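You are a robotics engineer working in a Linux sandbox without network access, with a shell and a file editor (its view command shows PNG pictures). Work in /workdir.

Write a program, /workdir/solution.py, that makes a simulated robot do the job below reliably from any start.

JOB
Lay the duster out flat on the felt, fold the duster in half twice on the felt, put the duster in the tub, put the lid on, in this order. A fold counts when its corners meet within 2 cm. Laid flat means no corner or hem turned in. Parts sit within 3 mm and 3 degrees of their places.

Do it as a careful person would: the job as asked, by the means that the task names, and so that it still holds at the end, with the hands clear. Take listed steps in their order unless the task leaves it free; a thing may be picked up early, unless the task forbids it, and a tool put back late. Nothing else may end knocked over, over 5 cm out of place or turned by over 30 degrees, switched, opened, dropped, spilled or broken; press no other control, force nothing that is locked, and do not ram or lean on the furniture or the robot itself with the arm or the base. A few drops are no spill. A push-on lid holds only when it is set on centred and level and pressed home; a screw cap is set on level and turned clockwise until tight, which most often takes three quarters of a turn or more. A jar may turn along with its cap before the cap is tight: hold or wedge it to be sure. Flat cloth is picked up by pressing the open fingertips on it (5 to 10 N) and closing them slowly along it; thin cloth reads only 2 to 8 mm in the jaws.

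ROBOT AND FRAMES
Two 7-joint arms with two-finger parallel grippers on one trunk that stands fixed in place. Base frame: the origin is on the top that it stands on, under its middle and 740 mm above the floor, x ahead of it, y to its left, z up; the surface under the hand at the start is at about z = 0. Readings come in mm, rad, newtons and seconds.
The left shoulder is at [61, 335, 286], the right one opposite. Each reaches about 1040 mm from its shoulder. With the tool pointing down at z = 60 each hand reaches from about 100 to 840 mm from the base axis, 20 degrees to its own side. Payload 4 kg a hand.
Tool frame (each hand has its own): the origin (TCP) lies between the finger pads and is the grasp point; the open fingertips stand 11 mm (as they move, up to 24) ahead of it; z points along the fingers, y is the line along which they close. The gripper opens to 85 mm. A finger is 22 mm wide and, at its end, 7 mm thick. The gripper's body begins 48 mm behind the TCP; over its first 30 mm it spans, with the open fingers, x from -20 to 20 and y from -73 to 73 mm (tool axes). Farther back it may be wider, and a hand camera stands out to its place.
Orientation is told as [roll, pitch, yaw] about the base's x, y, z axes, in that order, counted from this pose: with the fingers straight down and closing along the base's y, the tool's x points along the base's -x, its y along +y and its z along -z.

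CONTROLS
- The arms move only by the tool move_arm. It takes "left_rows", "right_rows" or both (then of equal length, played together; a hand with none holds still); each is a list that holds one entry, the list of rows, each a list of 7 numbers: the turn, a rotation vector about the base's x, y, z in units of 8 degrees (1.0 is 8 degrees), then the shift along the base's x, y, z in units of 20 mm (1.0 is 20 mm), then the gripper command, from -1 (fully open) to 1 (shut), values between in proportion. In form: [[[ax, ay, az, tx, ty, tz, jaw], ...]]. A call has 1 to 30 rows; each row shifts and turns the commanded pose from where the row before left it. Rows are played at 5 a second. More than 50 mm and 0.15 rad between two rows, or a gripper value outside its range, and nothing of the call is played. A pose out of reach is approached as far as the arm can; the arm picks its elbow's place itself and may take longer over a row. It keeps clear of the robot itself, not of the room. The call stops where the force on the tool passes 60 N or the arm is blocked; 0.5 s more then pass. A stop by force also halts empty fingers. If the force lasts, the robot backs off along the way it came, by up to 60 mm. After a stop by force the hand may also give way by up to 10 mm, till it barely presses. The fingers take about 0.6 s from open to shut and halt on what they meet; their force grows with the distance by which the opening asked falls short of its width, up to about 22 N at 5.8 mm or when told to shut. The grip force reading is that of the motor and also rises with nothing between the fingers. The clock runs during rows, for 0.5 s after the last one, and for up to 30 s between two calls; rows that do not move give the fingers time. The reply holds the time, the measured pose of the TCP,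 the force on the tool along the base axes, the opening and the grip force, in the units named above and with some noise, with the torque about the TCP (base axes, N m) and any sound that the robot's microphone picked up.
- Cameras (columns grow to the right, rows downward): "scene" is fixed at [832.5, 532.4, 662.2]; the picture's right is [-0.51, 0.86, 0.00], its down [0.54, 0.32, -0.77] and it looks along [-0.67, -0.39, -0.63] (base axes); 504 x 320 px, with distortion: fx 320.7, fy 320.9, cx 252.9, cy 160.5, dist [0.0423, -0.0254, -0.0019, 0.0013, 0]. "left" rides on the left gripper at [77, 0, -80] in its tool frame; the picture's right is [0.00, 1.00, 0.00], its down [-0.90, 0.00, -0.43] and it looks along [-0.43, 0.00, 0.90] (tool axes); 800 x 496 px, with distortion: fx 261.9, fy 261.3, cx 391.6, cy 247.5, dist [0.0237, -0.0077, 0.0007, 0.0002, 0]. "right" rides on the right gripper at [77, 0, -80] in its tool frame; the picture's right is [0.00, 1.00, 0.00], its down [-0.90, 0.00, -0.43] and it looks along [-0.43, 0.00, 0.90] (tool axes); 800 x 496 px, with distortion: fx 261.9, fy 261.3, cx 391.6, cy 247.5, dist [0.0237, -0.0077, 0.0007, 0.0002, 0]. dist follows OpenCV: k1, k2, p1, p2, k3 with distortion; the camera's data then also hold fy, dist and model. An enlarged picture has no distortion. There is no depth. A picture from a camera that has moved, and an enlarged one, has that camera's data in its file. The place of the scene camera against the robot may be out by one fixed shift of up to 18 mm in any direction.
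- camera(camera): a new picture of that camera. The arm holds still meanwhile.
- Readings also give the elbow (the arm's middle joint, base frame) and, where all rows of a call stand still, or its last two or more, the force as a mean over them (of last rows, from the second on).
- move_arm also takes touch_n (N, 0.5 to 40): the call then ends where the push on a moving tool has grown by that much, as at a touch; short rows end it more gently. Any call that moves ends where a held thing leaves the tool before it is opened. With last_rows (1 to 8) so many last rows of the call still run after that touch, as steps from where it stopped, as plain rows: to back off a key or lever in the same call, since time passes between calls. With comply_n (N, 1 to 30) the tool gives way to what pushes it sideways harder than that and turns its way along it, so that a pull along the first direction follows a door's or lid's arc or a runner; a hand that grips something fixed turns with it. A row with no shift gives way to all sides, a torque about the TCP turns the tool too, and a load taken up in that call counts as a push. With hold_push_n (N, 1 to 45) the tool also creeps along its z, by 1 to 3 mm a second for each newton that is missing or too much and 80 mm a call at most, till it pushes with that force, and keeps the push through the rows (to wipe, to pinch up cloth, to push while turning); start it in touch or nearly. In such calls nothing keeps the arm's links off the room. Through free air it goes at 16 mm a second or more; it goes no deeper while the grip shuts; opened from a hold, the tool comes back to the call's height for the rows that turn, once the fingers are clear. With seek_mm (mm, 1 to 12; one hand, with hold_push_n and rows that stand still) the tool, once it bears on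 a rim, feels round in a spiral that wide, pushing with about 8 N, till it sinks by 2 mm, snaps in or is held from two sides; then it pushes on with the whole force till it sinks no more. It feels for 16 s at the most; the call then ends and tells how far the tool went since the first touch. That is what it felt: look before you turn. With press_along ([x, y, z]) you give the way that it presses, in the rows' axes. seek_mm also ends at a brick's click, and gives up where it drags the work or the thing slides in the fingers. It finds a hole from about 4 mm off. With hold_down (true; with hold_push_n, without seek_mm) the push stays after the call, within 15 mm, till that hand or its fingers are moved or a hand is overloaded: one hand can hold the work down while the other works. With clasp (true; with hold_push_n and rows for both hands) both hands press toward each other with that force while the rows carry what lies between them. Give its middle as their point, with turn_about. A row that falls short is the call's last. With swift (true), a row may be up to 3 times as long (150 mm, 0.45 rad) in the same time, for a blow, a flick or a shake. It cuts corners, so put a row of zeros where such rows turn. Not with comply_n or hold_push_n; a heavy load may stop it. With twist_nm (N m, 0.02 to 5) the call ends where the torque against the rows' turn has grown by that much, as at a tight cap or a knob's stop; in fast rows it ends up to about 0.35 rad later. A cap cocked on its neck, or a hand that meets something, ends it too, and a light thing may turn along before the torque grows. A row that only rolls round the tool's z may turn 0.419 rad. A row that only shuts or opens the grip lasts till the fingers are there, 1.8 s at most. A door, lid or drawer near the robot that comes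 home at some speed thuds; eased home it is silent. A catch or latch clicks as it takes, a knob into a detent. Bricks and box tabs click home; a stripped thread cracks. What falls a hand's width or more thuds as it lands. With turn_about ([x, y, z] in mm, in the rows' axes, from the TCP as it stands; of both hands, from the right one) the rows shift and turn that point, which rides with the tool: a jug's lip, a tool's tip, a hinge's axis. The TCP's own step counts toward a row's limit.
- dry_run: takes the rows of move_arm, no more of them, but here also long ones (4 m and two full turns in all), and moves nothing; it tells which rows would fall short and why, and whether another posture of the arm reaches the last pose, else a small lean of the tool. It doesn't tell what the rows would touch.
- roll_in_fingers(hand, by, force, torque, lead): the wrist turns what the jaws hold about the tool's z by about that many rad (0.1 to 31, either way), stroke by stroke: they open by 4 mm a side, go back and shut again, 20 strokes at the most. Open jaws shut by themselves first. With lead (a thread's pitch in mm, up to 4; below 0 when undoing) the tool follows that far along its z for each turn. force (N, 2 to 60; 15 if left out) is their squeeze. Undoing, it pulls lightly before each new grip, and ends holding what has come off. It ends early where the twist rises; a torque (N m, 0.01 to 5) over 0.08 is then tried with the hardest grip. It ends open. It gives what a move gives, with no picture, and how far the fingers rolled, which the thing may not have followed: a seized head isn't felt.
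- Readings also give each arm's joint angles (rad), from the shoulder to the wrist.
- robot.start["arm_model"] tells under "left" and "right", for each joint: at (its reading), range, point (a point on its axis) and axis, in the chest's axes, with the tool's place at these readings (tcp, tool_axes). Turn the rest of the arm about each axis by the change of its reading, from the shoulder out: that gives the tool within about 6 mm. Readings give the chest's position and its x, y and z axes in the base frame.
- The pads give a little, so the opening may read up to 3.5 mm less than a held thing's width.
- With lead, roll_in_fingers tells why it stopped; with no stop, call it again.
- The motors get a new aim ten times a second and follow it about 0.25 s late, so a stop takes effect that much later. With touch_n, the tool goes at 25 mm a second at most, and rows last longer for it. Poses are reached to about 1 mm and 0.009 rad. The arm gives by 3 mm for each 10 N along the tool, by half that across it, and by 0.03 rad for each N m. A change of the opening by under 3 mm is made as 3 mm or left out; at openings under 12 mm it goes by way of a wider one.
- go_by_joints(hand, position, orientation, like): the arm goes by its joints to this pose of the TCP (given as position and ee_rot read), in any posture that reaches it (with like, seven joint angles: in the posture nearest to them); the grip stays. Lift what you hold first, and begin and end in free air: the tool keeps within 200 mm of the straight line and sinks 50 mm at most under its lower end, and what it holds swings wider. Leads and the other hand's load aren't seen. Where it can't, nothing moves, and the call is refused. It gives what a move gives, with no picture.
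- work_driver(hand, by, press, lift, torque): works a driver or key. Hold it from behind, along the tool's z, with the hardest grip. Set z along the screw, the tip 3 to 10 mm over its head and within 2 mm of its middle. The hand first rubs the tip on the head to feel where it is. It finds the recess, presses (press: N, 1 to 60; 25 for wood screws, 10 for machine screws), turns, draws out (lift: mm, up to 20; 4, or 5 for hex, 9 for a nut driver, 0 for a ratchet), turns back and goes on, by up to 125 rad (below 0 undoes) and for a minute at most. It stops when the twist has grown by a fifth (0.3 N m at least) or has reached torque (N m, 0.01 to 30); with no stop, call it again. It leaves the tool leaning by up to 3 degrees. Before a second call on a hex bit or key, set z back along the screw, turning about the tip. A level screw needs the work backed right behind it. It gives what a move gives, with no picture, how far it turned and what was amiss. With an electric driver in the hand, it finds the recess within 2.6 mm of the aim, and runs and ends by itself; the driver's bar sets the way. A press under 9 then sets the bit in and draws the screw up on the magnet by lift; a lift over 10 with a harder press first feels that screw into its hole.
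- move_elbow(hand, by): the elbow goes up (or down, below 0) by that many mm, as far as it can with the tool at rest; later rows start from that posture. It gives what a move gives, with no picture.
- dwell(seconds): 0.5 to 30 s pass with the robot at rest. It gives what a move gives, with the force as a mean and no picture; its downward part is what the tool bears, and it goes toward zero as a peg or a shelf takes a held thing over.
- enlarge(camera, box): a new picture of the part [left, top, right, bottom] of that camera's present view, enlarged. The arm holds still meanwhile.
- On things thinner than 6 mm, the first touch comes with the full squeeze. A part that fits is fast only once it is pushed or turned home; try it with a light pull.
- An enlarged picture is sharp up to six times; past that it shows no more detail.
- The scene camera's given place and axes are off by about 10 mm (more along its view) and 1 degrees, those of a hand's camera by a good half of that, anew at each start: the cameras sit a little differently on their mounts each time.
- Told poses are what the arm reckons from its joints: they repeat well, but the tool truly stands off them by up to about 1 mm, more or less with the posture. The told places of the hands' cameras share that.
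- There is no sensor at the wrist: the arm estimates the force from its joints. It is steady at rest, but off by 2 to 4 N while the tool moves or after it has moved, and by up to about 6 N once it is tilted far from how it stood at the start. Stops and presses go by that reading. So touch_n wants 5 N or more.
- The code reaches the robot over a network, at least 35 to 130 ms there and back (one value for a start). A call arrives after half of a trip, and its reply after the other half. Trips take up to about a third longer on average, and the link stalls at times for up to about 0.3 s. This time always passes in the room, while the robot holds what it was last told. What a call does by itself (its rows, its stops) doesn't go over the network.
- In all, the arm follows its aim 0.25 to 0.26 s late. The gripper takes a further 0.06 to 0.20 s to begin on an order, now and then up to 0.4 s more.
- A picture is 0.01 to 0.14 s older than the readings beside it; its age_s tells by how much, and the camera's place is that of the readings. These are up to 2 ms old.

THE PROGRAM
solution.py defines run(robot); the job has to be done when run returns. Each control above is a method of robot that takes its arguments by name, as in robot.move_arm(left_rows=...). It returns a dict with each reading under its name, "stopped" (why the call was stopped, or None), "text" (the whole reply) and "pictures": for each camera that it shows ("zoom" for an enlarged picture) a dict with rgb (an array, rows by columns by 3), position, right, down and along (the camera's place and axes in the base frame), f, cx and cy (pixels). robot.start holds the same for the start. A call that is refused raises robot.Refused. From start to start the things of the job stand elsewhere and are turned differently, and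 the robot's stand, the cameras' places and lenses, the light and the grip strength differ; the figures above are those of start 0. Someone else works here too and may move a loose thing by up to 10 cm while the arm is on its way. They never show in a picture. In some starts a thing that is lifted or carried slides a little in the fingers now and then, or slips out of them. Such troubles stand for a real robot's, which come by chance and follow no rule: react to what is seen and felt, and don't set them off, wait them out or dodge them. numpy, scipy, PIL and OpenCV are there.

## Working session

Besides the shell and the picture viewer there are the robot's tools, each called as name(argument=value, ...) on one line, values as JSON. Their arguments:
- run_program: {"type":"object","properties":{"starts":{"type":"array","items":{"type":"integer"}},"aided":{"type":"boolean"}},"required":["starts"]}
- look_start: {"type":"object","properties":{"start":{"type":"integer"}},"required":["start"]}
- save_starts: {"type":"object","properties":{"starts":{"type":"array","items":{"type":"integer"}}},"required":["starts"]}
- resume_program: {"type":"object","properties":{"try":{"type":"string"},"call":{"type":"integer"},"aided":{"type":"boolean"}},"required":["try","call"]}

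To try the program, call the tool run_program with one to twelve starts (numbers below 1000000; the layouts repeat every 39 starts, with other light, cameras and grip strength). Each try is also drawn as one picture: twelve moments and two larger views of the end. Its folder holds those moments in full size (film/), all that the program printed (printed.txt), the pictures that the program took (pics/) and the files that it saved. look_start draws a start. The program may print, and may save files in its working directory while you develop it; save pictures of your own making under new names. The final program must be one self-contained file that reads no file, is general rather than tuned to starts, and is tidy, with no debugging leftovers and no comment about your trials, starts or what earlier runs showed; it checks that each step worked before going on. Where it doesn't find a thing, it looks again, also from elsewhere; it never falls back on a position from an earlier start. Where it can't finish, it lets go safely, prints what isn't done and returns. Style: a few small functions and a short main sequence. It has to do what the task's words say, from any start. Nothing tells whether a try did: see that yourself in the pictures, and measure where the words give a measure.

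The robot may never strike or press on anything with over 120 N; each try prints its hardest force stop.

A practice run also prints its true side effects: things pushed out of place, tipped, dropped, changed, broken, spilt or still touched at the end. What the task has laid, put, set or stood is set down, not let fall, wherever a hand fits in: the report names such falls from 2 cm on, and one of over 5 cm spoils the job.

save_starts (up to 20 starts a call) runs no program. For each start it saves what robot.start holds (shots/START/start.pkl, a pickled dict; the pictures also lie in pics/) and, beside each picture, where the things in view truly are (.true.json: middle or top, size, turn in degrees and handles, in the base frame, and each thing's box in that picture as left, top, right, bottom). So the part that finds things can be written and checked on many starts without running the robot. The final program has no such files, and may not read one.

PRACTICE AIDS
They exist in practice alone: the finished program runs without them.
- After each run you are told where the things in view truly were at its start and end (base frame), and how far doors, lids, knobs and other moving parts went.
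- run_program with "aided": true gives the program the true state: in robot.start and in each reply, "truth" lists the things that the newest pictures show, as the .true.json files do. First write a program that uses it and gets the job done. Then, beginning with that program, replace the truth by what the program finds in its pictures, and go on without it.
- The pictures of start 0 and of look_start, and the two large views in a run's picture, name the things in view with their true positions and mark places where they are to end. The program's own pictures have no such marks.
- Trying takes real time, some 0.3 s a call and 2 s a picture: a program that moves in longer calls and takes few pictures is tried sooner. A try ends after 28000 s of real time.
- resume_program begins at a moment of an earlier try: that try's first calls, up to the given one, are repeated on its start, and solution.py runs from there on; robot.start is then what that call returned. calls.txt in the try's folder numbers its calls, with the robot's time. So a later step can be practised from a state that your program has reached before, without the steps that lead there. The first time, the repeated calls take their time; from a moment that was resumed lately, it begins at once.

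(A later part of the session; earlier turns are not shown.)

```bash
cd /workdir; cat src/f_fold.py
```

```text
# ---------------------------------------------------------------- folding

HALF = DUSTER_SIDE / 2
# The hands' ways as (ahead of the folded duster's middle, height)s. Held by a hem, the far half is drawn down backwards
# and the near half is brought forward over it. Held by a crease, both halves are drawn down together.
HEM_LAY = ((154, 276), (84, 235), (-31, 195), (-66, 135), (-72, 88), (-12, 52), (33, 3))
CREASE_LAY = ((-153, 160), (-143, 125), (-78, 100), (-13, 65), (37, 28), (62, 11))
LANDING = ((-14, 42, 0.2), (9, 27, 0.35), (6, 7, 0.3), (6, 3, 0))  # (ahead of the end, height, slant of the fingers)s
HEM_SPAN = 292
LOOP_WIDTH, LOOP_FORCE = 43, 8
SLANTS = (0.6, 0.45, 0.3, 0.15)
CREASE_SHIFTS = (3, 0)  # how far behind the middle the hands close, at the hems and at the folded edge
# Limits to the outline's depth from the last crease, its width along that, and its area in quarters of the duster.
DOUBLED, FOURFOLD = ((140, 155.5), (285, 314), (1.82, 2.02)), ((142, 157.5), (142, 158.5), (0.975, 1.037))
TWO_LAYERS = (2.6, 5.8)  # what the jaws read when they clamp a loop of both layers


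def carried(held, to, turn, z):
    """The hands' poses after they are taken together to that middle and height, and turned about it."""
    spin, level = np.exp(1j * turn), np.mean([pose.z for pose in held.values()])
    return {hand: Pose(to + (pose.at - middle_of(held)) * spin, z + pose.z - level, pose.yaw + turn, pose.lean * spin)
            for hand, pose in held.items()}


def steady_stances(bench, stops, limit, upright=False):
    """(cost, first poses) with one sideways lean for each hand that serves at all the stops; the first may better be upright."""
    cost, leans = 0, {}
    for hand in stops[0]:
        best = limit, 0
        for lean in SIDE_LEAN:
            worst = least = 40 * lean ** 2 + (6 if upright and lean and not leans else 0)
            for pose in (stop[hand] for stop in stops):
                if worst < best[0]:
                    worst = max(worst, least + bench.strain(hand, pose._replace(lean=pose.lean + lean * np.exp(1j * pose.yaw))))
            best = min(best, (worst, lean), key=cost_of)
        cost, leans[hand] = cost + best[0], best[1]
        if cost >= limit:
            return np.inf, None
    leant = [{hand: pose._replace(lean=pose.lean + leans[hand] * np.exp(1j * pose.yaw)) for hand, pose in stop.items()} for stop in stops]
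    cost += max(map(crowding, leant))
    return (cost, leant[0]) if cost < limit else (np.inf, None)


def holds_of(grips, splays=(0, 0)):
    """Every way to share two grips out among the hands, which lean apart by these angles."""
    apart = unit(grips[1].at - grips[0].at)
    for hands, sides in product(permutations(HANDS), product((1j, -1j), repeat=2)):
        yield {hand: Pose(grip.at, 0, wound(hand, grip.at, np.angle(grip.inward * side)), splay * apart)
               for hand, grip, side, splay in zip(hands, grips, sides, splays)}


def fold_path(held, ahead, lay, middle, way):
    """Lifts what is held (3 stops), and lays it down that way so that the folded duster has its middle there."""
    start, (run, top), turn = middle_of(held), lay[0], np.angle(way / ahead)
    rise = [carried(held, start + (middle + way * run - start) * share, turn * share, top * z) for share, z in ((0, 0.55), (0.1, 0.95), (0.55, 1))]
    return rise + [carried(held, middle + way * s, turn, z) for s, z in lay]


def leant_path(bench, held, ahead, lay, middle, way):
    """The fold's path; hands that hold a hem lean on the way as their arms need."""
    path = fold_path(held, ahead, lay, middle, way)
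    return [stances(bench, stop)[1] for stop in path] if lay is HEM_LAY else path


def pointing_back(pose, way, slant):
    return pose._replace(z=pose.z + 5 * slant, lean=pose.lean - way * slant)


def best_slant(bench, hand, poses, way):
    """How far the fingers can turn toward level while they lay a crease; upright fingers leave its lowest layer short."""
    for slant in SLANTS:
        turning = zip(poses[::-1], np.linspace(slant, 0, len(poses)))
        if all(bench.strain(hand, pointing_back(pose, way, by)) < OUT / 2 for pose, by in turning):
            return slant
    return 0


def fold_cost(bench, held, ahead, lay, middle, way, limit):
    """(cost, pinching poses) for a fold by this hold. A hem is best put down with the leans that it was taken with."""
    path = fold_path(held, ahead, lay, middle, way)
    effort = abs(np.angle(way / ahead)) / 2 + abs(middle - middle_of(held)) / 400
    cost, poses = steady_stances(bench, [held, path[-1]] + [path[3]] * (lay is CREASE_LAY), limit - effort, lay is CREASE_LAY)
    if lay is HEM_LAY and not poses:
        cost, poses = steady_stances(bench, [held], limit - effort - OUT / 2)
        effort += OUT / 2
    for stop in (-1, 3, 5, 7, 1) if poses and lay is HEM_LAY else ():
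        if cost + effort < limit:
            cost = max(cost, stances(bench, fold_path(poses, ahead, lay, middle, way)[stop])[0])
    return cost + effort, poses


def best_fold(bench, holds, lay, spots):
    """Of (poses, the side that they face)s and spots, the easiest: its pinching poses, side, lay, middle and way."""
    best, limit = None, 2 * OUT
    holds = [(held, ahead) for held, ahead in holds if steady_stances(bench, [held], OUT, lay is CREASE_LAY)[0] < OUT]
    for (spot_cost, middle, way), (held, ahead) in product(spots, holds):
        if spot_cost < limit and along(way, ahead) > -0.35:
            cost, poses = fold_cost(bench, held, ahead, lay, middle, way, min(OUT, limit - spot_cost))
            if poses and lay is CREASE_LAY:
                at_hems, end = next(iter(fold_path(poses, ahead, lay, middle, way)[-1].items()))
                cost += (SLANTS[0] - best_slant(bench, at_hems, [end], way)) * (OUT - cost) / 2
            if cost < min(OUT, limit - spot_cost) and workable(bench, poses, leant_path(bench, poses, ahead, lay, middle, way)):
                best, limit = (touching(poses), ahead, lay, middle, way), spot_cost + cost
    if not best:
        raise Hitch('the hands do not reach to fold the duster')
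    return best


def fold_spots(bench, width, trail, onward):
    """(cost, middle, way)s on the felt for a folded duster that first touches at the trail; onward(middle, way) costs the next step."""
    spots, shape = [], rectangle(HALF + 30, width + 16)
    for way in bench.felt.axis * np.exp(2j * np.pi * np.arange(12) / 12):
        for middle in grid(bench.felt.at, 105, 52.5, bench.felt.axis).ravel():
            cost = clutter(bench, middle + way * shape, -10) + clutter(bench, middle + way * (np.linspace(-0.5j, 0.5j, 7) * width + trail), 30) / 8
            if cost < 3:
                spots.append((cost + onward(middle, way), middle, way))
    return sorted(spots, key=cost_of)


def crease_holds(hems, fold):
    """The holds across the doubled duster, at these points of its hems and of its folded edge."""
    across = unit(fold - hems)
    grips = [Grip(hems + 8 * across, 1j * across), Grip(fold - 8 * across, 1j * across)]
    return list(product(holds_of(grips, (0, -0.22)), (1j * across, -1j * across)))


def second_fold_cost(bench, middle, way):
    """How hard the doubled duster is to fold again from there, and then to turn its creases toward the tub."""
    best = 1.5 * OUT
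    for (held, ahead), shift in product(crease_holds(middle + 73 * way, middle - 73 * way), (0, -60)):
        best = min(best, fold_cost(bench, held, ahead, CREASE_LAY, middle + shift * ahead, ahead, min(best, OUT))[0])
    return best + 1.2 * (1 + along(way, unit(bench.tub.at - middle)))


def facing(ring, way):
    """The outline's corners, beginning with the side that faces that way."""
    quad = quad_of(ring)
    return np.roll(quad, -np.argmax(along(quad + np.roll(quad, -1), way)))


def corner_seen(bench, hand, near, inward, reach):
    """Where the hand's own camera sees the duster's corner, lying open near that place."""
    ring = duster_ring([bench.picture(hand)], near, 120, 0.8, bench.felt, bench.tub)
    for corner in corners_of(ring) if ring is not None else ():
        if abs(corner.at - near) < reach and along(corner.inward, inward) > 0.9 and 0.9 < corner.angle < 2 and corner.blunt < 11:
            return corner.at - corner.inward * corner.blunt
    raise Hitch('a corner does not lie open where it should')


def lay_far_half(bench, path, way, inwards):
    """Hangs the duster and lays its far half, anew while a corner of that tucks under; returns where these corners lie."""
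    for _ in range(3):
        bench.arms.follow(path[:4])
        bench.arms.right_elbows(HANDS)
        bench.arms.follow(path[4:-1], 25)
        with suppress(Hitch):
            return {hand: corner_seen(bench, hand, path[-1][hand].at - 43 * inward, inward, 70) for hand, inward in inwards.items()}
        path = path[5:2:-1] + path[3:]
    bench.arms.follow(path[:3])
    draw_down(bench, hang(bench, HANDS, way, bench.hem)[1], CORNER_WIDTH)
    raise Hitch('a corner stays tucked under')


def landing(bench, hand, pose, way):
    """The hand's last poses in bringing a corner home that way, with as much slant as the arm allows."""
    options = [[pose._replace(at=pose.at + way * s, z=z, lean=pose.lean + way * slant * share) for s, z, slant in LANDING]
               for share in (1, 0.7, 0.4, 0)]
    return min(options, key=lambda poses: max(8, *(bench.strain(hand, stop) for stop in poses)))


def fold_once(bench, ring):
    """Takes the flat duster by two corners and lays these on the other two; returns the way to the folded edge."""
    arms, quad, holds = bench.arms, quad_of(ring), []
    for a, b in zip(quad, np.roll(quad, -1)):
        across = unit(b - a)
        grips = [Grip(a + (11 + 27j) * across, 1j * across), Grip(b + (-11 + 27j) * across, 1j * across)]
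        holds += [(held, -1j * across) for held in holds_of(grips)]
    spots = fold_spots(bench, DUSTER_SIDE, 125, lambda *spot: second_fold_cost(bench, *spot))
    poses, ahead, lay, middle, way = best_fold(bench, holds, HEM_LAY, spots)
    inwards = {hand: unit(unit(middle_of(poses) - pose.at) - ahead) for hand, pose in poses.items()}
    hover(bench, poses, CORNER_WIDTH, fold_path(poses, ahead, lay, middle, way))
    corners = {hand: corner_seen(bench, hand, min(quad, key=lambda at: abs(at - pose.at)), inwards[hand], 22) for hand, pose in poses.items()}
    pinch(bench, poses, 7, [-ahead * (CORNER_WIDTH / 2 - 2)] * 2)
    held = {hand: pose._replace(at=arms.pose(hand).at) for hand, pose in poses.items()}
    span = span_of(held) + max(0, HEM_SPAN - abs(corners['left'] - corners['right']))
    try_hold(bench, HANDS, CORNER_WIDTH)
    path, bench.duster = leant_path(bench, spanning(held, span), ahead, lay, middle, way), middle
    mates = lay_far_half(bench, path, way, {hand: inward * way / ahead for hand, inward in inwards.items()})
    spin = unit((mates['left'] - mates['right']) / (corners['left'] - corners['right']))
    ends = spanning({hand: Pose(mates[hand] + (pose.at - corners[hand]) * spin, 0, pose.yaw + np.angle(spin), pose.lean * spin)
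                     for hand, pose in held.items()}, span)
    if max(bench.strain(*end) for end in ends.items()) > OUT / 2:
        ends = stances(bench, ends)[1]
    arms.follow([dict(zip(ends, stop)) for stop in zip(*(landing(bench, *end, ahead * spin) for end in ends.items()))], 15)
    wipe_off(bench, CORNER_WIDTH + 6)
    return -ahead * spin


def middle_line(ring, to_crease):
    """The middles of the doubled duster's hems and of its folded edge."""
    quad = facing(ring, -to_crease)
    axis = unit(quad[1] - quad[0])
    local, middles = (ring - quad[:2].mean()) / axis, []
    for depth in (22, HALF - 30):
        ends = local.real[abs(local.imag - depth) < 9]
        middle = (np.median(ends[ends < 0]) + np.median(ends[ends > 0])) / 2
        edge = local.imag[(abs(local.real - middle) < 26) & (abs(local.imag - depth) < 60)]
        middles.append(quad[:2].mean() + axis * complex(middle, edge.mean()))
    return middles


def take_crease(bench, poses, ahead, width):
    """Pinches up a loop of the doubled duster; at the hems the jaws must read both layers, or the inner one would fall out."""
    arms, (at_hems, at_fold) = bench.arms, poses
    pinch(bench, poses, LOOP_FORCE + min(bench.hitches, 3), [ahead * (width / 2 - 2)] * 2)
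    arms.follow([raised(arms.poses(), 7)] * 2, 4)
    if not TWO_LAYERS[0] <= arms.state[at_hems + '_opening'] <= TWO_LAYERS[1]:
        arms.follow([raised(arms.poses(), -5)], 4)
        wipe_off(bench, width + 6)
        straighten(bench, between(poses[at_hems], poses[at_fold], 0.1).at + ahead * np.array([-95, 120]), 16)
        raise Hitch('the pinch missed a layer')
    return {hand: pose._replace(at=arms.pose(hand).at) for hand, pose in poses.items()}


def slanted(bench, path, way):
    """The path with each hand's fingers turning to point back along the cloth, if the arms can follow that."""
    slants = {hand: best_slant(bench, hand, [stop[hand] for stop in path], way) for hand in HANDS}
    leant = [{hand: pointing_back(pose, way, slants[hand] * share) for hand, pose in stop.items()}
             for stop, share in zip(path, np.linspace(0, 1, len(path)))]
    return leant if bench.arms.can_follow(leant) else path


def fold_again(bench, ring, to_crease):
    """Lifts the doubled duster across its middle and lays it down fourfold; returns the ways to its first and second crease."""
    hems, fold = middle_line(ring, to_crease)
    across, shifts = unit(fold - hems), np.add(CREASE_SHIFTS, bench.random.uniform(-3, 1.5) if bench.hitches else 0)

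    def to_first(way):
        return 1j * way * np.sign(along(1j * way, across) or 1)

    def onward(middle, way):
        return stowing_plan(bench, middle + 72 * (way + to_first(way)), to_first(way), way, ROUGH_LEANS)[0]
    poses, *lay = best_fold(bench, crease_holds(hems, fold), CREASE_LAY, fold_spots(bench, HALF + 30, -140, onward))
    poses = {hand: pose._replace(at=pose.at - shift * lay[0]) for (hand, pose), shift in zip(poses.items(), shifts)}
    hover(bench, poses, LOOP_WIDTH, fold_path(poses, *lay), ring)
    path, bench.duster = fold_path(take_crease(bench, poses, lay[0], LOOP_WIDTH), *lay), lay[-2]
    bench.arms.follow(path[:4], 25)
    bench.arms.follow(slanted(bench, path[4:], lay[-1]), 20)
    release_crease(bench)
    return [across * lay[-1] / lay[0], lay[-1]]


def is_folded(bench, ring, to_crease, limits):
    """Whether the duster lies on the felt as a neat oblong; a layer that is askew or short makes another stand out."""
    quad = facing(ring, to_crease)
    local = (ring - quad[:2].mean()) / (1j * unit(quad[1] - quad[0]))
    sizes = local.real.max(), np.ptp(local.imag), area(ring) / HALF ** 2
    return all(least < size < most for size, (least, most) in zip(sizes, limits)) and outside(bench.felt, ring).max() < 14


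def corners_meet(bench, ring, to_crease):
    """Whether the doubled duster is smooth behind both pairs of corners; an upper corner that lies short leaves a ridge."""
    first, second = facing(ring, -to_crease)[:2]
    way = unit(second - first)
    return max(shadow_depth(bench.view, ring, first, 1j * way, way), shadow_depth(bench.view, ring, second, 1j * way, -way)) < 0.059


def unfold(bench, ring, creases):
    """Lays the folded duster out again by the corners that lie away from its creases."""
    def creased(move):
        return sum(along(grip.at - ring.mean(), way) > 0 for grip in move.grips for way in creases)
    spread(bench, ring, [(doubt + 4 * creased(move), move) for doubt, move in spreading_moves(bench, ring, peel=True)])
```

```bash
cd /workdir; cat src/f_tub.py; cat src/z_dev.py
```

```text
# ---------------------------------------------------------------- the tub

# The folded corner's way along a diagonal of the tub, as (ahead of its middle, toward the first crease, height)s.
TUB_LAY = ((-200, 32, 30), (-165, 32, 70), (-100, 32, 72), (-20, 22, 70), (45, 12, 58), (72, 8, 34), (76, 8, 14))
TUB_LEANS = [complex(ahead, aside) for aside in (0, 0.15, -0.15, 0.3, -0.3) for ahead in (0.2, 0.4, 0, -0.2)]
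ROUGH_LEANS = [0.3, 0.2 + 0.25j, 0.2 - 0.25j]
BITE_WIDTH, DRAWBAR = 40, 90


def run_up(bench, grip, goal, way):
    """(cost, the fingers' places, their turns) for towing the duster like a trailer, to arrive at the goal heading that way."""
    ahead, t, found = -grip.inward, np.linspace(0, 1, 9)[:, None], []
    start, end = grip.at - DRAWBAR * ahead, goal - DRAWBAR * way
    for handle in (20, 45, 85, 140):
        controls = np.array([start, start + handle * ahead, end - handle * way, end])
        track = (t ** np.arange(4) * (1 - t) ** np.arange(3, -1, -1) * [1, 3, 3, 1]) @ controls
        headings = unit((t ** np.arange(3) * (1 - t) ** np.arange(2, -1, -1) * [1, 2, 1]) @ np.diff(controls) + 1e-6)
        places, turns = track + DRAWBAR * headings, np.unwrap(np.angle(headings / ahead))
        slews = abs(np.angle(np.diff(places) / (headings[1:] + headings[:-1])))
        cost = abs(np.diff(places)) @ (1 / 400 + np.maximum(slews - 0.6, 0) ** 2 / 30)
        cost += clutter(bench, np.r_[track + 45j * headings, track - 45j * headings, places[:-1]], 150) / 16
        found.append((cost, places, turns))
    return min(found, key=cost_of)


def tub_path(bench, pose, places, turns, lay, lean):
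    """Tows the duster to the tub (8 stops), and draws it over the rim and down inside."""
    over_lid = outside(bench.lid, places) < 25
    tow = [Pose(at, 30 + 18 * high, pose.yaw + turn, pose.lean + (lean - pose.lean) * share)
           for at, high, turn, share in zip(places, over_lid, turns, np.linspace(0, 0.7, len(places)))]
    return tow[1:] + [Pose(at, z, tow[-1].yaw, lean) for at, z in lay[1:]]


def stowing_plan(bench, tip, to_first, to_second, leans):
    """(cost, hand, pinching pose, path) for the easiest way to take the duster to the tub by its folded corner."""
    ahead, side = unit(to_first + to_second), 1j * np.sign((to_first / to_second).imag)
    grip, best = Grip(tip + ahead * (6 * side - 16), -ahead), (3 * OUT, None, None, None)
    pinches = [(hand, *bench.stance(hand, Pose(grip.at, 0, yaw, 0.03 * grip.inward), SIDE_LEAN * np.exp(1j * yaw)))
               for hand in HANDS for yaw in wound(hand, grip.at, np.angle(ahead * np.array([1j, -1j])))]
    for way in bench.tub.axis * unit(1 + 1j) * QUARTERS:
        lay = [(bench.tub.at + way * (s + aside * side), z) for s, aside, z in TUB_LAY]
        tow_cost, *tow = run_up(bench, grip, lay[0][0], way)
        for (hand, pinch_cost, pose), lean in product(pinches, leans):
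            cost = tow_cost + pinch_cost + 20 * abs(pose.lean) ** 2 + 15 * lean.imag ** 2 + 3 * (lean.real - 0.25) ** 2
            if cost < best[0]:
                path = tub_path(bench, pose, *tow, lay, way * lean)
                cost += max(bench.strain(hand, path[k]) for k in (3, 9, -1))
                best = min(best, (cost, hand, pose, path), key=cost_of)
    return best


def stow(bench, ring, to_first, to_second):
    """Takes the corner where both creases meet, from which no layer can fall away, and slides the duster into the tub."""
    arms, quad, ahead = bench.arms, quad_of(ring), unit(to_first + to_second)
    corner, bench.tub = quad[np.argmax(along(quad, ahead))], bench.measure(TUB, bench.tub)
    _, hand, pose, path = stowing_plan(bench, corner + ahead * along(ring - corner, ahead).max(), to_first, to_second, TUB_LEANS)
    if not hand:
        raise Hitch('no hand reaches both the duster and the tub')
    path = [{hand: stop} for stop in path]
    hover(bench, {hand: pose}, BITE_WIDTH, path, ring)
    pinch(bench, {hand: pose}, 9, [-ahead * (BITE_WIDTH / 2 - 3)])
    arms.follow([raised(arms.poses([hand]), 14)] + path[:9], 18)
    if strayed(bench.picture(hand), TUB, bench.tub) and not bench.hitches:
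        arms.follow([raised(path[7], -15)], 18)
        raise Hitch('the tub has been moved')
    arms.follow(path[9:-2], 18)
    if arms.feel(path[-2:], 5, 12) and arms.pose(hand).z > 25:
        raise Hitch('the hand met the tub')
    arms.set_jaws([hand], 24)
    arms.rise([hand], 70)


def tub_contents(bench):
    """The outline of the duster if most of it lies in the tub, else None."""
    bench.tub = bench.measure(FULL_TUB, bench.tub)
    ring = duster_ring([bench.view], bench.tub.at, 200, 1.2, bench.felt, None)
    return ring if ring is not None and outside(bench.tub, ring.mean()) < 0 else None


def lies_neatly(bench, ring):
    """Whether the duster is still folded to a square, and nowhere reaches up to the rim."""
    sides, (foot, height) = cv2.minAreaRect(np.float32(np.c_[ring.real, ring.imag]))[1], bench.view.eye()
    at_rim = ring + (foot - ring) * (TUB.top - 6) / height
    return outside(bench.tub, at_rim).max() < -2 and HALF - 10 < min(sides) and max(sides) < HALF + 9 and area(ring) > 0.86 * np.prod(sides)


def fetch_out(bench, ring):
    """Lifts the duster out of the tub and lays it on the felt."""
    middle = bench.tub.at + (ring.mean() - bench.tub.at) * min(1, 25 / abs(ring.mean() - bench.tub.at))
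    moves = [(0, Move([Grip(middle, way)], BITE_WIDTH, ahead, bench.drape)) for way in bench.tub.axis * QUARTERS[:2] for ahead in QUARTERS]
    move, poses, path = best_move(bench, moves)
    hover(bench, raised(poses, 14), move.width, path)
    pinch(bench, raised(poses, 14), 8)
    draw_down(bench, hang(bench, poses, move.ahead, move.lay)[1], move.width)


def fold_and_stow(bench):
    """Takes each step only when the pictures show that the one before it worked; else it begins anew."""
    creases, stowed = [], False
    while bench.has_time():
        try:
            ring = tub_contents(bench) if stowed else None
            if ring is not None:
                if len(creases) == 2 and lies_neatly(bench, ring):
                    return
                creases = []
                fetch_out(bench, ring)
            ring, stowed = bench.outline(), False
            if bench.hitches > 7:
                creases = []
            if len(creases) == 2 and is_folded(bench, ring, creases[1], FOURFOLD):
                stowed = True
                stow(bench, ring, *creases)
            elif len(creases) == 1 and is_folded(bench, ring, creases[0], DOUBLED) and corners_meet(bench, ring, creases[0]):
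                creases = fold_again(bench, ring, creases[0])
            elif creases:
                creases, askew = [], creases
                unfold(bench, ring, askew)
            else:
                creases = [fold_once(bench, flatten(bench, ring))]
            bench.hitches = 0
        except Hitch:
            set_down(bench)
    raise Hitch('it does not come to lie folded in the tub')


# ---------------------------------------------------------------- the lid

KNOB = 28
ASKEW_LID = LID._replace(top=33)


def sized_up(view, kind, seen):
    """The true place of a level lid that was looked for at the kind's height, and its true height, from its apparent size."""
    (foot, height), scale = view.eye(), kind.side / seen.side
    return Square(foot + (seen.at - foot) * scale, seen.axis, kind.side), height - (height - kind.top) * scale


def lid_pose(view, around):
    """The lid, the height of its top's middle and the way that it slopes up, from its four corners; None unless all are seen."""
    points, (foot, height) = grid(around, 240, 1.2), view.eye()
    ring = ring_of(view.read(view.shows(LID), points, ASKEW_LID.top) > 0.5, points, 1.2)
    if ring is None:
        return None
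    quad = quad_of(ring)

    def misses(x):
        corners = x[:3] + tilt(complex(*x[4:])).apply(xyz(LID.side / 2 * (1 + 1j) * QUARTERS * np.exp(1j * x[3]), 0))
        gaps = foot + (corners[:, :2] @ [1, 1j] - foot) * (height - ASKEW_LID.top) / (height - corners[:, 2]) - quad
        return np.r_[gaps.real, gaps.imag]
    fit = least_squares(misses, [*xyz(quad.mean(), ASKEW_LID.top), np.angle((quad[0] - quad.mean()) / (1 + 1j)), 0, 0])
    if abs(fit.fun).max() < 5:
        return Square(complex(*fit.x[:2]), np.exp(1j * fit.x[3]), LID.side), fit.x[2], complex(*fit.x[4:])


def find_lid(bench):
    """The lid, the height of its top and its slope: on the table, on the tub, or leaning on something."""
    for _ in range(6):
        view = bench.look_down(bench.lid.at, 270, bench.lid.axis)
        lid, top, slope = lid_pose(view, bench.lid.at) or (None, 0, 0)
        if lid and abs(lid.at - bench.lid.at) < 35:
            kind = LID._replace(top=top)
            exact = abs(slope) < 0.06 and refine([view], kind, lid)
            return (*sized_up(view, kind, exact), 0) if exact else (lid, top, slope)
        bench.lid = lid or search([view], ASKEW_LID, bench.lid.at, 130) or search(bench.all_views(), ASKEW_LID, bench.felt.at, 550) or bench.tub
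    raise Hitch('the lid is not to be seen')


def moved_with(pose, lid, goal, about=0):
    """The hand's pose that puts the lid square on the goal's place, by a turn of about that much."""
    turn = about + np.angle((goal.axis / lid.axis / np.exp(1j * about)) ** 4) / 4
    return Pose(goal.at + (pose.at - lid.at) * np.exp(1j * turn), pose.z, pose.yaw + turn, pose.lean * np.exp(1j * turn))


def lid_plan(bench, top, slope, goal):
    """The hand, its pose at the knob just over the lid's plate, and its turn for taking the lid to the goal."""
    lid, found = bench.lid, []
    for hand, heading, lean, quarter in product(HANDS, np.exp(1j * np.arange(12) * np.pi / 6), SIDE_LEAN, QUARTERS):
        turn = np.angle(goal.axis * quarter / lid.axis)
        if abs(turn) < 2:
            knob = Pose(lid.at - 12 * slope, top + 14 + 11 * abs(lean) + 20 * abs(slope), wound(hand, lid.at, np.angle(heading)), lean * heading)
            take = backed_off(knob, -12)
            put = moved_with(take, lid, goal, turn)
            strain = max(bench.strain(hand, pose._replace(z=110)) for pose in (take, between(take, put, 0.5), put))
            found.append((strain + 12 * lean ** 2 + abs(turn) / 2 + 25 * abs(along(slope, 1j * heading)), hand, take, turn))
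    return min(found, key=cost_of)[1:]


def grip_knob(bench, hand, take, top, slope):
    """Lowers the open fingers round the knob, while a level lid is seen to stay, and shuts them."""
    arms = bench.arms
    arms.jaws[hand] = 66
    bench.go({hand: backed_off(take, 55)})
    for back in (30, 0):
        seen = bench.lid if slope else locate(bench.picture(hand), LID._replace(top=top), bench.lid.at, 130)
        if not seen or abs(seen.at - bench.lid.at) > 5 + 4 * bench.hitches:
            raise Hitch('the lid has been moved')
        arms.feel([{hand: backed_off(take, back)}], 5, 9)
    arms.set_jaws([hand], KNOB + 6)
    arms.set_jaws([hand], 0)
    if abs(arms.state[hand + '_opening'] - KNOB) > 5:
        raise Hitch('the knob was missed')


def carry_lid(bench, hand, goal, turn, slope=0):
    pose = bench.arms.pose(hand)
    clear = pose._replace(z=max(pose.z + 10, 82) + 135 * abs(slope))
    bench.arms.follow([{hand: clear}, {hand: moved_with(clear, bench.lid, goal, turn)}], 20)
    bench.lid = goal


def press_lid_home(bench, hand):
    """Squares the held lid over the tub by sight and presses it down; tells whether it came to the height of its seat."""
    arms, pose, view = bench.arms, bench.arms.pose(hand), bench.picture(hand)
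    kind = LID._replace(top=pose.z - 3)
    lid, top = sized_up(view, kind, locate(view, kind, pose.at, 30) or bench.tub._replace(side=LID.side))
    home = moved_with(pose, lid, bench.tub)._replace(z=pose.z - top + SEATED_LID.top)
    arms.follow([{hand: home._replace(z=home.z + 14)}], 15)
    arms.feel([{hand: home._replace(z=home.z - 9)}], 3, 15)
    if 3.5 < arms.pose(hand).z - home.z < 10:
        arms.play({hand: [[0] * 6 + [1]] * 2}, hold_push_n=15, seek_mm=5, press_along=[0, 0, -1])
    return arms.holds(hand) and arms.pose(hand).z - home.z < 3.5


def let_go(bench):
    """Sets down what is held, opens the fingers and draws low hands back."""
    arms = bench.arms
    for hand in HANDS:
        if arms.holds(hand) and arms.state[hand + '_contact_force'][2] < 8:
            arms.feel([{hand: arms.pose(hand)._replace(z=6)}], 5, 9)
        if arms.jaws[hand] < 60:
            arms.set_jaws([hand], 60)
        if arms.pose(hand).z < 100:
            arms.play(arms.rows([{hand: backed_off(arms.pose(hand), 50)}], 25, 0.14))


def put_lid_on(bench):
    """Seats the lid on the tub; where it does not go home it is laid on the felt, and tub and lid are measured anew."""
    aside, seated = Square(bench.middle, bench.felt.axis, LID.side), False
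    for bench.hitches in np.arange(14) // 3:
        with suppress(Hitch):
            bench.lid, top, slope = find_lid(bench)
            if seated and not slope and abs(top - SEATED_LID.top) < 5 and abs(bench.lid.at - bench.tub.at) < 15:
                return
            seated, on_table = False, top < 20 and not slope
            if on_table:
                bench.tub = bench.measure(FULL_TUB, bench.tub)
            hand, take, turn = lid_plan(bench, top, slope, bench.tub if on_table else aside)
            grip_knob(bench, hand, take, top, slope)
            if on_table:
                carry_lid(bench, hand, bench.tub, turn)
                seated, turn = press_lid_home(bench, hand), 0
            if not seated:
                carry_lid(bench, hand, aside, turn, slope)
        let_go(bench)
    raise Hitch('it does not go home')


def run(robot):
    bench = Bench(robot)
    for step, undone in ((survey, 'nothing is done'), (fold_and_stow, 'the duster is not put away and the lid is not on'),
                         (put_lid_on, 'the lid is not on')):
        try:
            step(bench)
        except (Hitch, robot.Refused) as hitch:
            print(f'Unfinished, {undone}: {hitch}.')
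            return let_go(bench)
    print('The duster lies folded in the tub and the lid is on.')


# ---- dev tail
import time, pickle, sys, traceback
T0=time.time(); REC=[]
def log(*a,out=False):
    t=f"[{time.time()-T0:.0f}] "+' '.join(str(x).replace("np.float64","").replace("np.complex128","") for x in a)
    open('log.txt','a').write(t+'\n')
    if out: print(t)
def fmt(p): return f'({p.at.real:.0f},{p.at.imag:.0f},{p.z:.0f} y{np.degrees(p.yaw):.0f} l{np.degrees(abs(p.lean)):.0f})'
def fmts(P): return ' '.join(h[0]+fmt(p) for h,p in P.items())
class Spy:
    def __init__(s,r): SPY[:]=[s]; s.r=r; s.start=r.start; s.Refused=r.Refused; s.truth={}; s.n=0; s.t=0
    def __getattr__(s,name):
        f=getattr(s.r,name)
        def g(**k):
            s.n+=1
            if s.t>LIMIT: raise SystemError('time limit')
            try: r=f(**k)
            except s.Refused as e: log(s.n,'REFUSED',name,e); raise
            if r.get("t",s.t)-s.t>14: log(s.n,"LONG",name,round(r["t"]-s.t,1))
            s.last=r
            s.t=r.get("t",s.t)
            if name in('camera','enlarge'): s.truth.update({t['name']:t for t in r.get('truth',[])})
            if name=='dry_run':
                for key in r:
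                    if 'fall short' in key: log(s.n,'dry',key[:5],r[key].split("(",1)[-1][:60])
            elif r.get('stopped'): log(s.n,'touch' if 'as much as' in r['stopped'] else 'STOP',r['stopped'][11:30 if 'as much as' in r['stopped'] else 100])
            if name=='move_elbow': log(s.n,'elbow',k['hand'],r[k['hand']+'_elbow'])
            return r
        return g
def sq(q): return None if not q else f'({q.at.real:.1f},{q.at.imag:.1f} {np.degrees(np.angle(q.axis)):.1f} {q.side:.1f})'
def save(): pickle.dump(REC,open('rec.pkl','wb'))
_bm=best_move
def best_move(bench,moves):
    t=time.time(); r=_bm(bench,moves); d=[c for c,m in moves if m is r[0]][0]
    log(f'  move V3 doubt {d:.1f}'+' peel'*(r[0].width==PEEL_WIDTH),fmts(r[1]),'->',fmts(r[2][-1]),f'{time.time()-t:.1f}s'); REC[-1]['grips']=[g.at for g in r[0].grips]; REC[-1]['tag']=REC[-1].get('tag','')+f' {len(r[1])}h'; save(); return r
_st=stretch
def stretch(bench,sure):
    a=bench.arms; s0=abs(a.pose('left').at-a.pose('right').at); _st(bench,sure); r=abs(a.pose("left").at-a.pose("right").at); log(f"  stretch {int(sure)} {s0:.0f}->{r:.0f}",a.state['left_opening'],a.state['right_opening']); return r
_pi=pinch
def pinch(bench,*a,**k):
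    r=_pi(bench,*a,**k); A=bench.arms; log('  pinched n',bench.robot.n,[(h[0],A.state[h+'_opening'],round(A.pose(h).z,1),A.state[h+'_contact_force'][2]) for h in HANDS if A.jaws[h]==0]); return r
_ld=Bench.look_down
def look_down(s,*a,**k): s.lastview=_ld(s,*a,**k); return s.lastview
Bench.look_down=look_down
_ol=Bench.outline
def outline(b):
    ring=_ol(b); spy=b.robot
    d=spy.truth.get('duster',{}); cs=corners_of(ring); v=b.ringview
    P=grid(ring.mean(),260,1.0,b.felt.axis)[::-1]
    REC.append(dict(ring=ring,truth=d,img=v.read(v.rgb,P,2).astype(np.uint8),P0=P[0,0],ax=b.felt.axis,n=spy.n)); save()
    pickle.dump({k:v for k,v in vars(b).items() if k in('wall','mounts','duster','last_held','middle')} | {k:tuple(getattr(b,k)) for k in ('felt','tub','lid')},open(f'bench{spy.n}.pkl','wb'))
    log(f'#{len(REC)} n{spy.n} t{spy.t:.0f} area {area(ring)/297**2:.3f} open',d.get('lies_open'),[(round(np.degrees(c.angle)),round(c.blunt)) for c in cs] if len(cs)<6 else len(cs))
    return ring
Bench.outline=outline
_run=run
def run(robot):
    spy=Spy(robot); b=Bench(spy)
    try: test(spy,b) if 'test' in globals() else _run(spy)
    except Exception as e:
        log('EXC',repr(e),[(f.name,f.lineno) for f in traceback.extract_tb(e.__traceback__)][1:],out=True)
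    log('end t',spy.t,'calls',spy.n,[round(area(r['ring'])/297**2,2) for r in REC],out=True)

def wrap(name,show):
    f=globals()[name]
    def g(*a,**k):
        t=time.time(); r=f(*a,**k); log(' ',name,show(r,*a),f'{time.time()-t:.0f}s'); return r
    globals()[name]=g
wrap('best_fold',lambda r,*a:fmts(r[0])+' -> '+fmts(fold_path(*r)[-1]))
wrap('lid_plan',lambda r,*a:r[0]+fmt(r[1])+f' turn {r[2]:.2f}')
wrap('fold_spots',lambda r,*a:f'{len(r)} best {r[0][0]:.1f}' if r else 'none')
def corners4(b):
    d=b.robot.truth.get('duster')
    if d: C=np.array(d['own_corners']); return [round(np.linalg.norm(C[i]-C[j])) for i,j in ((0,1),(1,2),(2,3),(3,0),(0,2),(1,3))]
_if=is_folded
def is_folded(b,ring,way,lim):
    width=297 if lim is DOUBLED else 148.5; r=_if(b,ring,way,lim); quad=facing(ring,way); local=(ring-quad[:2].mean())/(1j*unit(quad[1]-quad[0]))
    REC[-1].setdefault('checks',[]).append((way,width,r)); save()
    log(f'  folded? {width:.0f} {int(r)} n{b.robot.n} len {local.real.max():.0f} wid {np.ptp(local.imag):.0f} area {area(ring)/HALF**2:.3f} way {np.degrees(np.angle(way)):.0f}',corners4(b),relq(b,ring.mean(),way),out=abs(area(ring)/HALF/width-1)<0.4); return r
_sd=set_down
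def set_down(b): log('HITCH',b.robot.n,sys.exc_info()[1],out=True); _sd(b)

wrap('locate',lambda r,v,k,at,*a:f'{k.name} {k.top:.0f} {sq(r)} off {abs(r.at-at) if r else -1:.1f}')
wrap('sized_up',lambda r,*a:f'{sq(r[0])} top {r[1]:.1f}')
wrap('lid_pose',lambda r,*a:r and f'{sq(r[0])} top {r[1]:.1f} slope {r[2]:.3f}')
wrap('press_lid_home',lambda r,b,h,*a:f'{r} {fmt(b.arms.pose(h))} F{b.arms.state[h+"_contact_force"]} n{b.robot.n}')
_ln=lies_neatly
def lies_neatly(b,ring):
    P=grid(b.tub.at,260,1.0,b.tub.axis)[::-1]; REC.append(dict(ring=ring,truth=b.robot.truth.get('duster',{}),img=b.view.read(b.view.rgb,P,2).astype(np.uint8),P0=P[0,0],ax=b.tub.axis,n=b.robot.n,tag='tub')); save()
    r=_ln(b,ring); sd=cv2.minAreaRect(np.float32(np.c_[ring.real,ring.imag]))[1]
    log(f'  neat? {int(r)} n{b.robot.n} {sd[0]:.0f}x{sd[1]:.0f} fill {area(ring)/np.prod(sd):.2f} out {outside(b.tub,ring).max():.0f} rim {outside(b.tub,ring+(complex(*b.view.frame(b.view.mount)[0][:2])-ring)*44/b.view.frame(b.view.mount)[0][2]).max():.1f}',corners4(b),out=True); return r
_hi=Hitch.__init__
def hi(s,m):
    _hi(s,m); log('hitch:',m,[f.name for f in traceback.extract_stack()[-5:-1]],SPY[0].n if SPY else '',*([SPY[0].last['text'].replace('\n',' | ')[:900]] if 'get there' in m else []))
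Hitch.__init__=hi
SPY=[]

LIMIT=800
_sw=stow
def stow(b,ring,*a):
    sp=stowing_plan
    def sp2(*aa):
        r=sp(*aa); log(f'  stow plan {r[0]:.1f}',r[1],r[1] and fmt(r[2]),r[1] and fmt(r[3][7]),r[1] and fmt(r[3][-1]),out=True); return r
    globals()['stowing_plan']=sp2
    try: _sw(b,ring,*a)
    finally: globals()['stowing_plan']=sp
_sm=smooth
def smooth(b,ring): log('  smooth n',b.robot.n); REC[-1]['tag']='smooth'; _sm(b,ring)

_kt=Bench.keep_track
def kt(b,view):
    b.ringview=view; t,l=b.tub,b.lid; _kt(b,view)
    if (t,l)!=(b.tub,b.lid): log('  TRACK tub',round(abs(t.at-b.tub.at)),'lid',round(abs(l.at-b.lid.at)),out=True)
Bench.keep_track=kt

_so=sweep_out
def sweep_out(b,ring,c): log('  sweep n',b.robot.n,round(c.blunt)); REC[-1]['tag']='sweep'; return _so(b,ring,c)
_to=turn_over
def turn_over(b,*a): log('  turn n',b.robot.n); REC[-1]['tag']='turn'; _to(b,*a)
_th=try_hold
def try_hold(b,hands,w):
    A=b.arms; pl=A.play; got=[]
    def play(*a,**k):
        r=pl(*a,**k); got.append([(h[0],A.state[h+'_opening']) for h in hands]); return r
    A.play=play
    try: _th(b,hands,w)
    finally: del A.play; log('  tried',got[:1])
_wo=wipe_off
def wipe_off(b,w):
    A=b.arms; log('  wipe',[(h[0],A.state[h+'_opening'],fmt(A.pose(h))) for h in b.creeps]); _wo(b,w)


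def relq(b,at,way):
    d=b.robot.truth.get('duster')
    if d: Q=(np.array(d['own_corners'])@[1,1j,0]-at)/way; return sorted((round(q.imag),round(q.real)) for q in Q)
_cs=corner_seen
def corner_seen(b,h,near,inw,reach):
    r=_cs(b,h,near,inw,reach); d=b.robot.truth.get('duster'); t=''
    if d: C=np.array(d['own_corners']); Z=C@[1,1j,0]; k=np.argsort(abs(Z-r))[:2]; t=[(np.round((Z[i]-r)/-inw),int(C[i,2])) for i in k if abs(Z[i]-r)<30]
    log('  corner',h,h in b.mounts,'n',b.robot.n,'vs plan',np.round((r-near)/-inw),'true-seen',t); return r

ID={}
def tcs(b): d=b.robot.truth.get('duster'); return None if not d else np.array(d['own_corners'])@[1,1j,0]
_lf=lay_far_half
def lay_far_half(b,*a):
    Z=tcs(b)
    if Z is not None: ID['outer']=[int(np.argmin(abs(Z-p.at))) for p in b.arms.poses().values()]
    return _lf(b,*a)
def order(): return sorted(range(4),key=lambda k:((k not in ID['bottom'])*2+((k in ID['outer'])!=(k in ID['bottom']))))
_tr=take_crease
def take_crease(b,poses,ahead,width):
    Z0=tcs(b); at,fo=[p.at for p in poses.values()]; ac=unit(fo-at)
    if Z0 is not None:
        ID['bottom']=[k for k in range(4) if along(Z0[k]-at,ahead)>0]; ID.setdefault('outer',[max(ks,key=lambda k:b.robot.truth['duster']['own_corners'][k][2]) for ks in (ID['bottom'],[k for k in range(4) if k not in ID['bottom']])])
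    f=lambda Z:None if Z is None else [(round(along(Z[k]-at,ahead)),round(along(Z[k]-at,ac))) for k in order()]
    wo=wipe_off
    def tell(tag):
        b.robot.camera(camera='scene'); log(f'  crease {tag} n{b.robot.n} w{width} s{ID.get("shift")}',[(h[0],b.arms.state[h+'_opening'],round(abs(p.lean),2)) for h,p in poses.items()],f(Z0),'->',f(tcs(b)),out=True)
    globals()['wipe_off']=lambda *a:(tell('MISS'),wo(*a))
    try: held=_tr(b,poses,ahead,width)
    finally: globals()['wipe_off']=wo
    tell('ok'); return held
_fa=fold_again
def fold_again(b,*a):
    ID['shift']=f'{b.hitches}'
    r=_fa(b,*a); ID['creases']=r; return r
def layers(b,ring):
    Z=tcs(b)
    if Z is None or 'creases' not in ID: return ''
    u,v=ID['creases']; D=abs(Z[:,None]-Z[None]).max(); tip=Z.mean()
    return f'SPREAD {D:.0f} '+str([(round(along(tip-Z[k],v)),round(along(tip-Z[k],u))) for k in order()])
_if2=is_folded
def is_folded(b,ring,way,lim):
    r=_if2(b,ring,way,lim)
    if lim is FOURFOLD:
        log('  packet',int(r),f's{ID.get("shift")}',layers(b,ring),out=True)
        p=b.robot.start['pictures']['scene'] if 'scene' in b.robot.start.get('pictures',{}) else b.robot.camera(camera='scene')['pictures']['scene']
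        d=xyz(ring.mean(),5)-p['position']; q=d@p['along']; u=p['cx']+p['f']*(d@p['right'])/q; v=p['cy']+p['f']*(d@p['down'])/q; h=max(42,p['f']*115/q)
        try: cv2.imwrite(f'x{b.robot.n:04d}_packet.png',np.asarray(b.robot.enlarge(camera='scene',box=[int(max(0,u-h)),int(max(0,v-h*.64)),int(min(504,u+h)),int(min(320,v+h*.64))])['pictures']['zoom']['rgb'])[...,::-1])
        except b.robot.Refused: pass
        if b.robot.t<FORCE and ID.get('stowed') : return False
    return r
_ln2=lies_neatly
def lies_neatly(b,ring):
    r=_ln2(b,ring); ID['stowed']=True; Z=tcs(b)
    if Z is not None: log(f'  tubbed {int(r)} SPREAD {abs(Z[:,None]-Z[None]).max():.0f}',out=True)
    return r and b.robot.t>FORCE
FORCE=0
_cm=corners_meet
def corners_meet(b,ring,way):
    r=_cm(b,ring,way); a,c=facing(ring,-way)[:2]; w=unit(c-a)
    log(f'  meet? {int(r)} n{b.robot.n}',round(100*shadow_depth(b.view,ring,a,1j*w,w),1),round(100*shadow_depth(b.view,ring,c,1j*w,-w),1),sorted(corners4(b) or [0,0])[:2],out=True); return r
_sl=slanted
def slanted(b,path,way):
    r=_sl(b,path,way); h=next(iter(path[-1])); ID['shift']+=f'L{abs(r[-1][h].lean-path[-1][h].lean):.1f}'; log('  slant',ID['shift']); return r
LIMIT=1600; PATIENCE=1330
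```

```bash
cd /workdir; ls runs | tail -15; for d in runs/*149*242* ; do echo $d; done; f=$(ls -d runs/*149*242* | head -1); grep -n -E "best_fold|fold_spots|hitch|folded\?|meet" $f/log.txt | cut -c1-220 | head -70
```

```text
148_start225
148_start228
148_start232
149_start236
149_start238
149_start241
149_start242
149_start243
149_start247
149_start251
149_start253
149_start254
149_start261
149_start264
149_start270
runs/149_start242
31:[575] hitch: the pinch did not hold ['flatten', 'spread', 'try_hold', 'try_hold'] 116
38:[653]   fold_spots 78 best 4.6 11s
39:[662]   best_fold r(560,-446,0 y-226 l0) l(376,-252,0 y-226 l7) -> r(610,-472,3 y-225 l0) l(421,-282,3 y-225 l7) 9s
49:[788]   folded? 297 1 n163 len 151 wid 306 area 1.958 way -134 [291, 3, 282, 11, 293, 280] [(-149, -73), (-138, -73), (142, -78), (144, -80)]
50:[788]   meet? 1 n163 2.0 1.1 [3, 11]
51:[793]   fold_spots 166 best 1.6 5s
52:[793] hitch: the hands do not reach to fold the duster ['fold_again', 'fold_again', 'g', 'best_fold'] 163
55:[803]   folded? 297 1 n169 len 151 wid 306 area 1.962 way -134 [291, 3, 282, 11, 293, 280] [(-149, -73), (-138, -73), (142, -78), (144, -80)]
56:[803]   meet? 1 n169 2.0 1.6 [3, 11]
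57:[808]   fold_spots 166 best 1.6 5s
58:[808] hitch: the hands do not reach to fold the duster ['fold_again', 'fold_again', 'g', 'best_fold'] 169
61:[817]   folded? 297 1 n175 len 151 wid 306 area 1.964 way -134 [291, 3, 282, 11, 293, 280] [(-149, -73), (-138, -73), (141, -78), (144, -80)]
62:[818]   meet? 1 n175 2.1 1.4 [3, 11]
63:[822]   fold_spots 166 best 1.6 5s
64:[823] hitch: the hands do not reach to fold the duster ['fold_again', 'fold_again', 'g', 'best_fold'] 175
67:[832]   folded? 297 1 n181 len 151 wid 306 area 1.965 way -134 [291, 3, 282, 11, 293, 280] [(-149, -72), (-137, -72), (142, -78), (144, -80)]
68:[832]   meet? 1 n181 2.0 1.5 [3, 11]
69:[836]   fold_spots 166 best 1.6 4s
70:[836] hitch: the hands do not reach to fold the duster ['fold_again', 'fold_again', 'g', 'best_fold'] 181
73:[846]   folded? 297 1 n187 len 151 wid 306 area 1.962 way -134 [291, 3, 282, 11, 293, 280] [(-149, -73), (-138, -73), (142, -78), (144, -80)]
74:[846]   meet? 1 n187 1.9 1.5 [3, 11]
75:[851]   fold_spots 166 best 1.6 5s
76:[851] hitch: the hands do not reach to fold the duster ['fold_again', 'fold_again', 'g', 'best_fold'] 187
79:[859]   folded? 297 1 n193 len 151 wid 306 area 1.965 way -134 [291, 3, 282, 11, 293, 280] [(-149, -73), (-137, -72), (142, -78), (144, -80)]
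80:[859]   meet? 1 n193 1.9 1.5 [3, 11]
81:[864]   fold_spots 166 best 1.6 4s
82:[864] hitch: the hands do not reach to fold the duster ['fold_again', 'fold_again', 'g', 'best_fold'] 193
85:[874]   folded? 297 1 n199 len 151 wid 306 area 1.964 way -134 [291, 3, 282, 11, 293, 280] [(-149, -73), (-138, -72), (142, -78), (144, -80)]
86:[874]   meet? 1 n199 1.9 1.6 [3, 11]
87:[879]   fold_spots 166 best 1.6 5s
88:[879] hitch: the hands do not reach to fold the duster ['fold_again', 'fold_again', 'g', 'best_fold'] 199
91:[888]   folded? 297 1 n205 len 151 wid 306 area 1.963 way -134 [291, 3, 282, 11, 293, 280] [(-149, -73), (-138, -72), (142, -78), (144, -80)]
92:[888]   meet? 1 n205 1.9 1.7 [3, 11]
93:[893]   fold_spots 166 best 1.6 5s
94:[893] hitch: the hands do not reach to fold the duster ['fold_again', 'fold_again', 'g', 'best_fold'] 205
107:[1082] hitch: the pinch did not hold ['flatten', 'spread', 'try_hold', 'try_hold'] 246
115:[1185] hitch: the pinch did not hold ['flatten', 'spread', 'try_hold', 'try_hold'] 269
146:[1596]   fold_spots 78 best 4.6 9s
147:[1603]   best_fold r(613,-423,0 y-224 l0) l(428,-243,0 y-224 l7) -> r(606,-469,3 y-225 l0) l(425,-286,3 y-225 l7) 7s
156:[1685]   folded? 297 1 n398 len 145 wid 311 area 1.875 way -137 [284, 22, 287, 5, 291, 280] [(-140, -81), (-137, -78), (143, -66), (149, -46)]
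157:[1685]   meet? 0 n398 14.0 1.9 [5, 22]
163:[1748] hitch: the pinch did not hold ['unfold', 'spread', 'try_hold', 'try_hold'] 409
193:[2157] hitch: the pinch took nothing ['flatten', 'spread', 'pinch', 'pinch'] 504
207:[2373] 553 dry left  row 9: the arm would meet the other arm; short by 20.0 mm an
208:[2374] 554 dry left  row 9: the arm would meet the other arm; short by 20.0 mm an
233:[2815]   fold_spots 78 best 4.6 9s
234:[2824]   best_fold r(584,-527,0 y-230 l0) l(412,-324,0 y-230 l7) -> r(609,-472,3 y-225 l0) l(422,-283,3 y-225 l7) 9s
244:[2906]   folded? 297 1 n657 len 150 wid 311 area 1.956 way -136 [15, 281, 6, 287, 293, 276] [(-144, -73), (-139, -72), (137, -78), (148, -71)]
245:[2906]   meet? 1 n657 2.7 3.5 [6, 15]
246:[2910]   fold_spots 166 best 2.5 4s
247:[2910] hitch: the hands do not reach to fold the duster ['fold_again', 'fold_again', 'g', 'best_fold'] 657
250:[2918]   folded? 297 1 n663 len 149 wid 311 area 1.954 way -136 [15, 281, 6, 287, 293, 276] [(-145, -73), (-139, -72), (137, -78), (148, -72)]
251:[2918]   meet? 1 n663 2.9 3.4 [6, 15]
252:[2922]   fold_spots 166 best 2.5 4s
253:[2922] hitch: the hands do not reach to fold the duster ['fold_again', 'fold_again', 'g', 'best_fold'] 663
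256:[2930]   folded? 297 1 n669 len 150 wid 311 area 1.957 way -136 [15, 281, 6, 287, 293, 276] [(-144, -73), (-139, -71), (137, -78), (149, -71)]
257:[2930]   meet? 1 n669 3.1 3.3 [6, 15]
258:[2936]   fold_spots 166 best 2.5 5s
259:[2936] hitch: the hands do not reach to fold the duster ['fold_again', 'fold_again', 'g', 'best_fold'] 669
262:[2945]   folded? 297 1 n675 len 149 wid 311 area 1.957 way -136 [15, 281, 6, 287, 293, 276] [(-144, -73), (-139, -72), (137, -78), (149, -71)]
263:[2945]   meet? 1 n675 3.1 3.7 [6, 15]
264:[2949]   fold_spots 166 best 2.5 5s
265:[2949] hitch: the hands do not reach to fold the duster ['fold_again', 'fold_again', 'g', 'best_fold'] 675
268:[2958]   folded? 297 1 n681 len 149 wid 311 area 1.957 way -136 [15, 281, 6, 287, 293, 276] [(-145, -73), (-139, -72), (137, -79), (148, -72)]
269:[2958]   meet? 1 n681 2.9 3.2 [6, 15]
270:[2963]   fold_spots 166 best 2.5 6s
271:[2963] hitch: the hands do not reach to fold the duster ['fold_again', 'fold_again', 'g', 'best_fold'] 681
274:[2971]   folded? 297 1 n687 len 150 wid 311 area 1.958 way -136 [15, 281, 6, 287, 293, 276] [(-145, -73), (-139, -72), (137, -78), (148, -71)]
275:[2972]   meet? 1 n687 3.1 3.4 [6, 15]
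276:[2975]   fold_spots 166 best 2.5 4s
```

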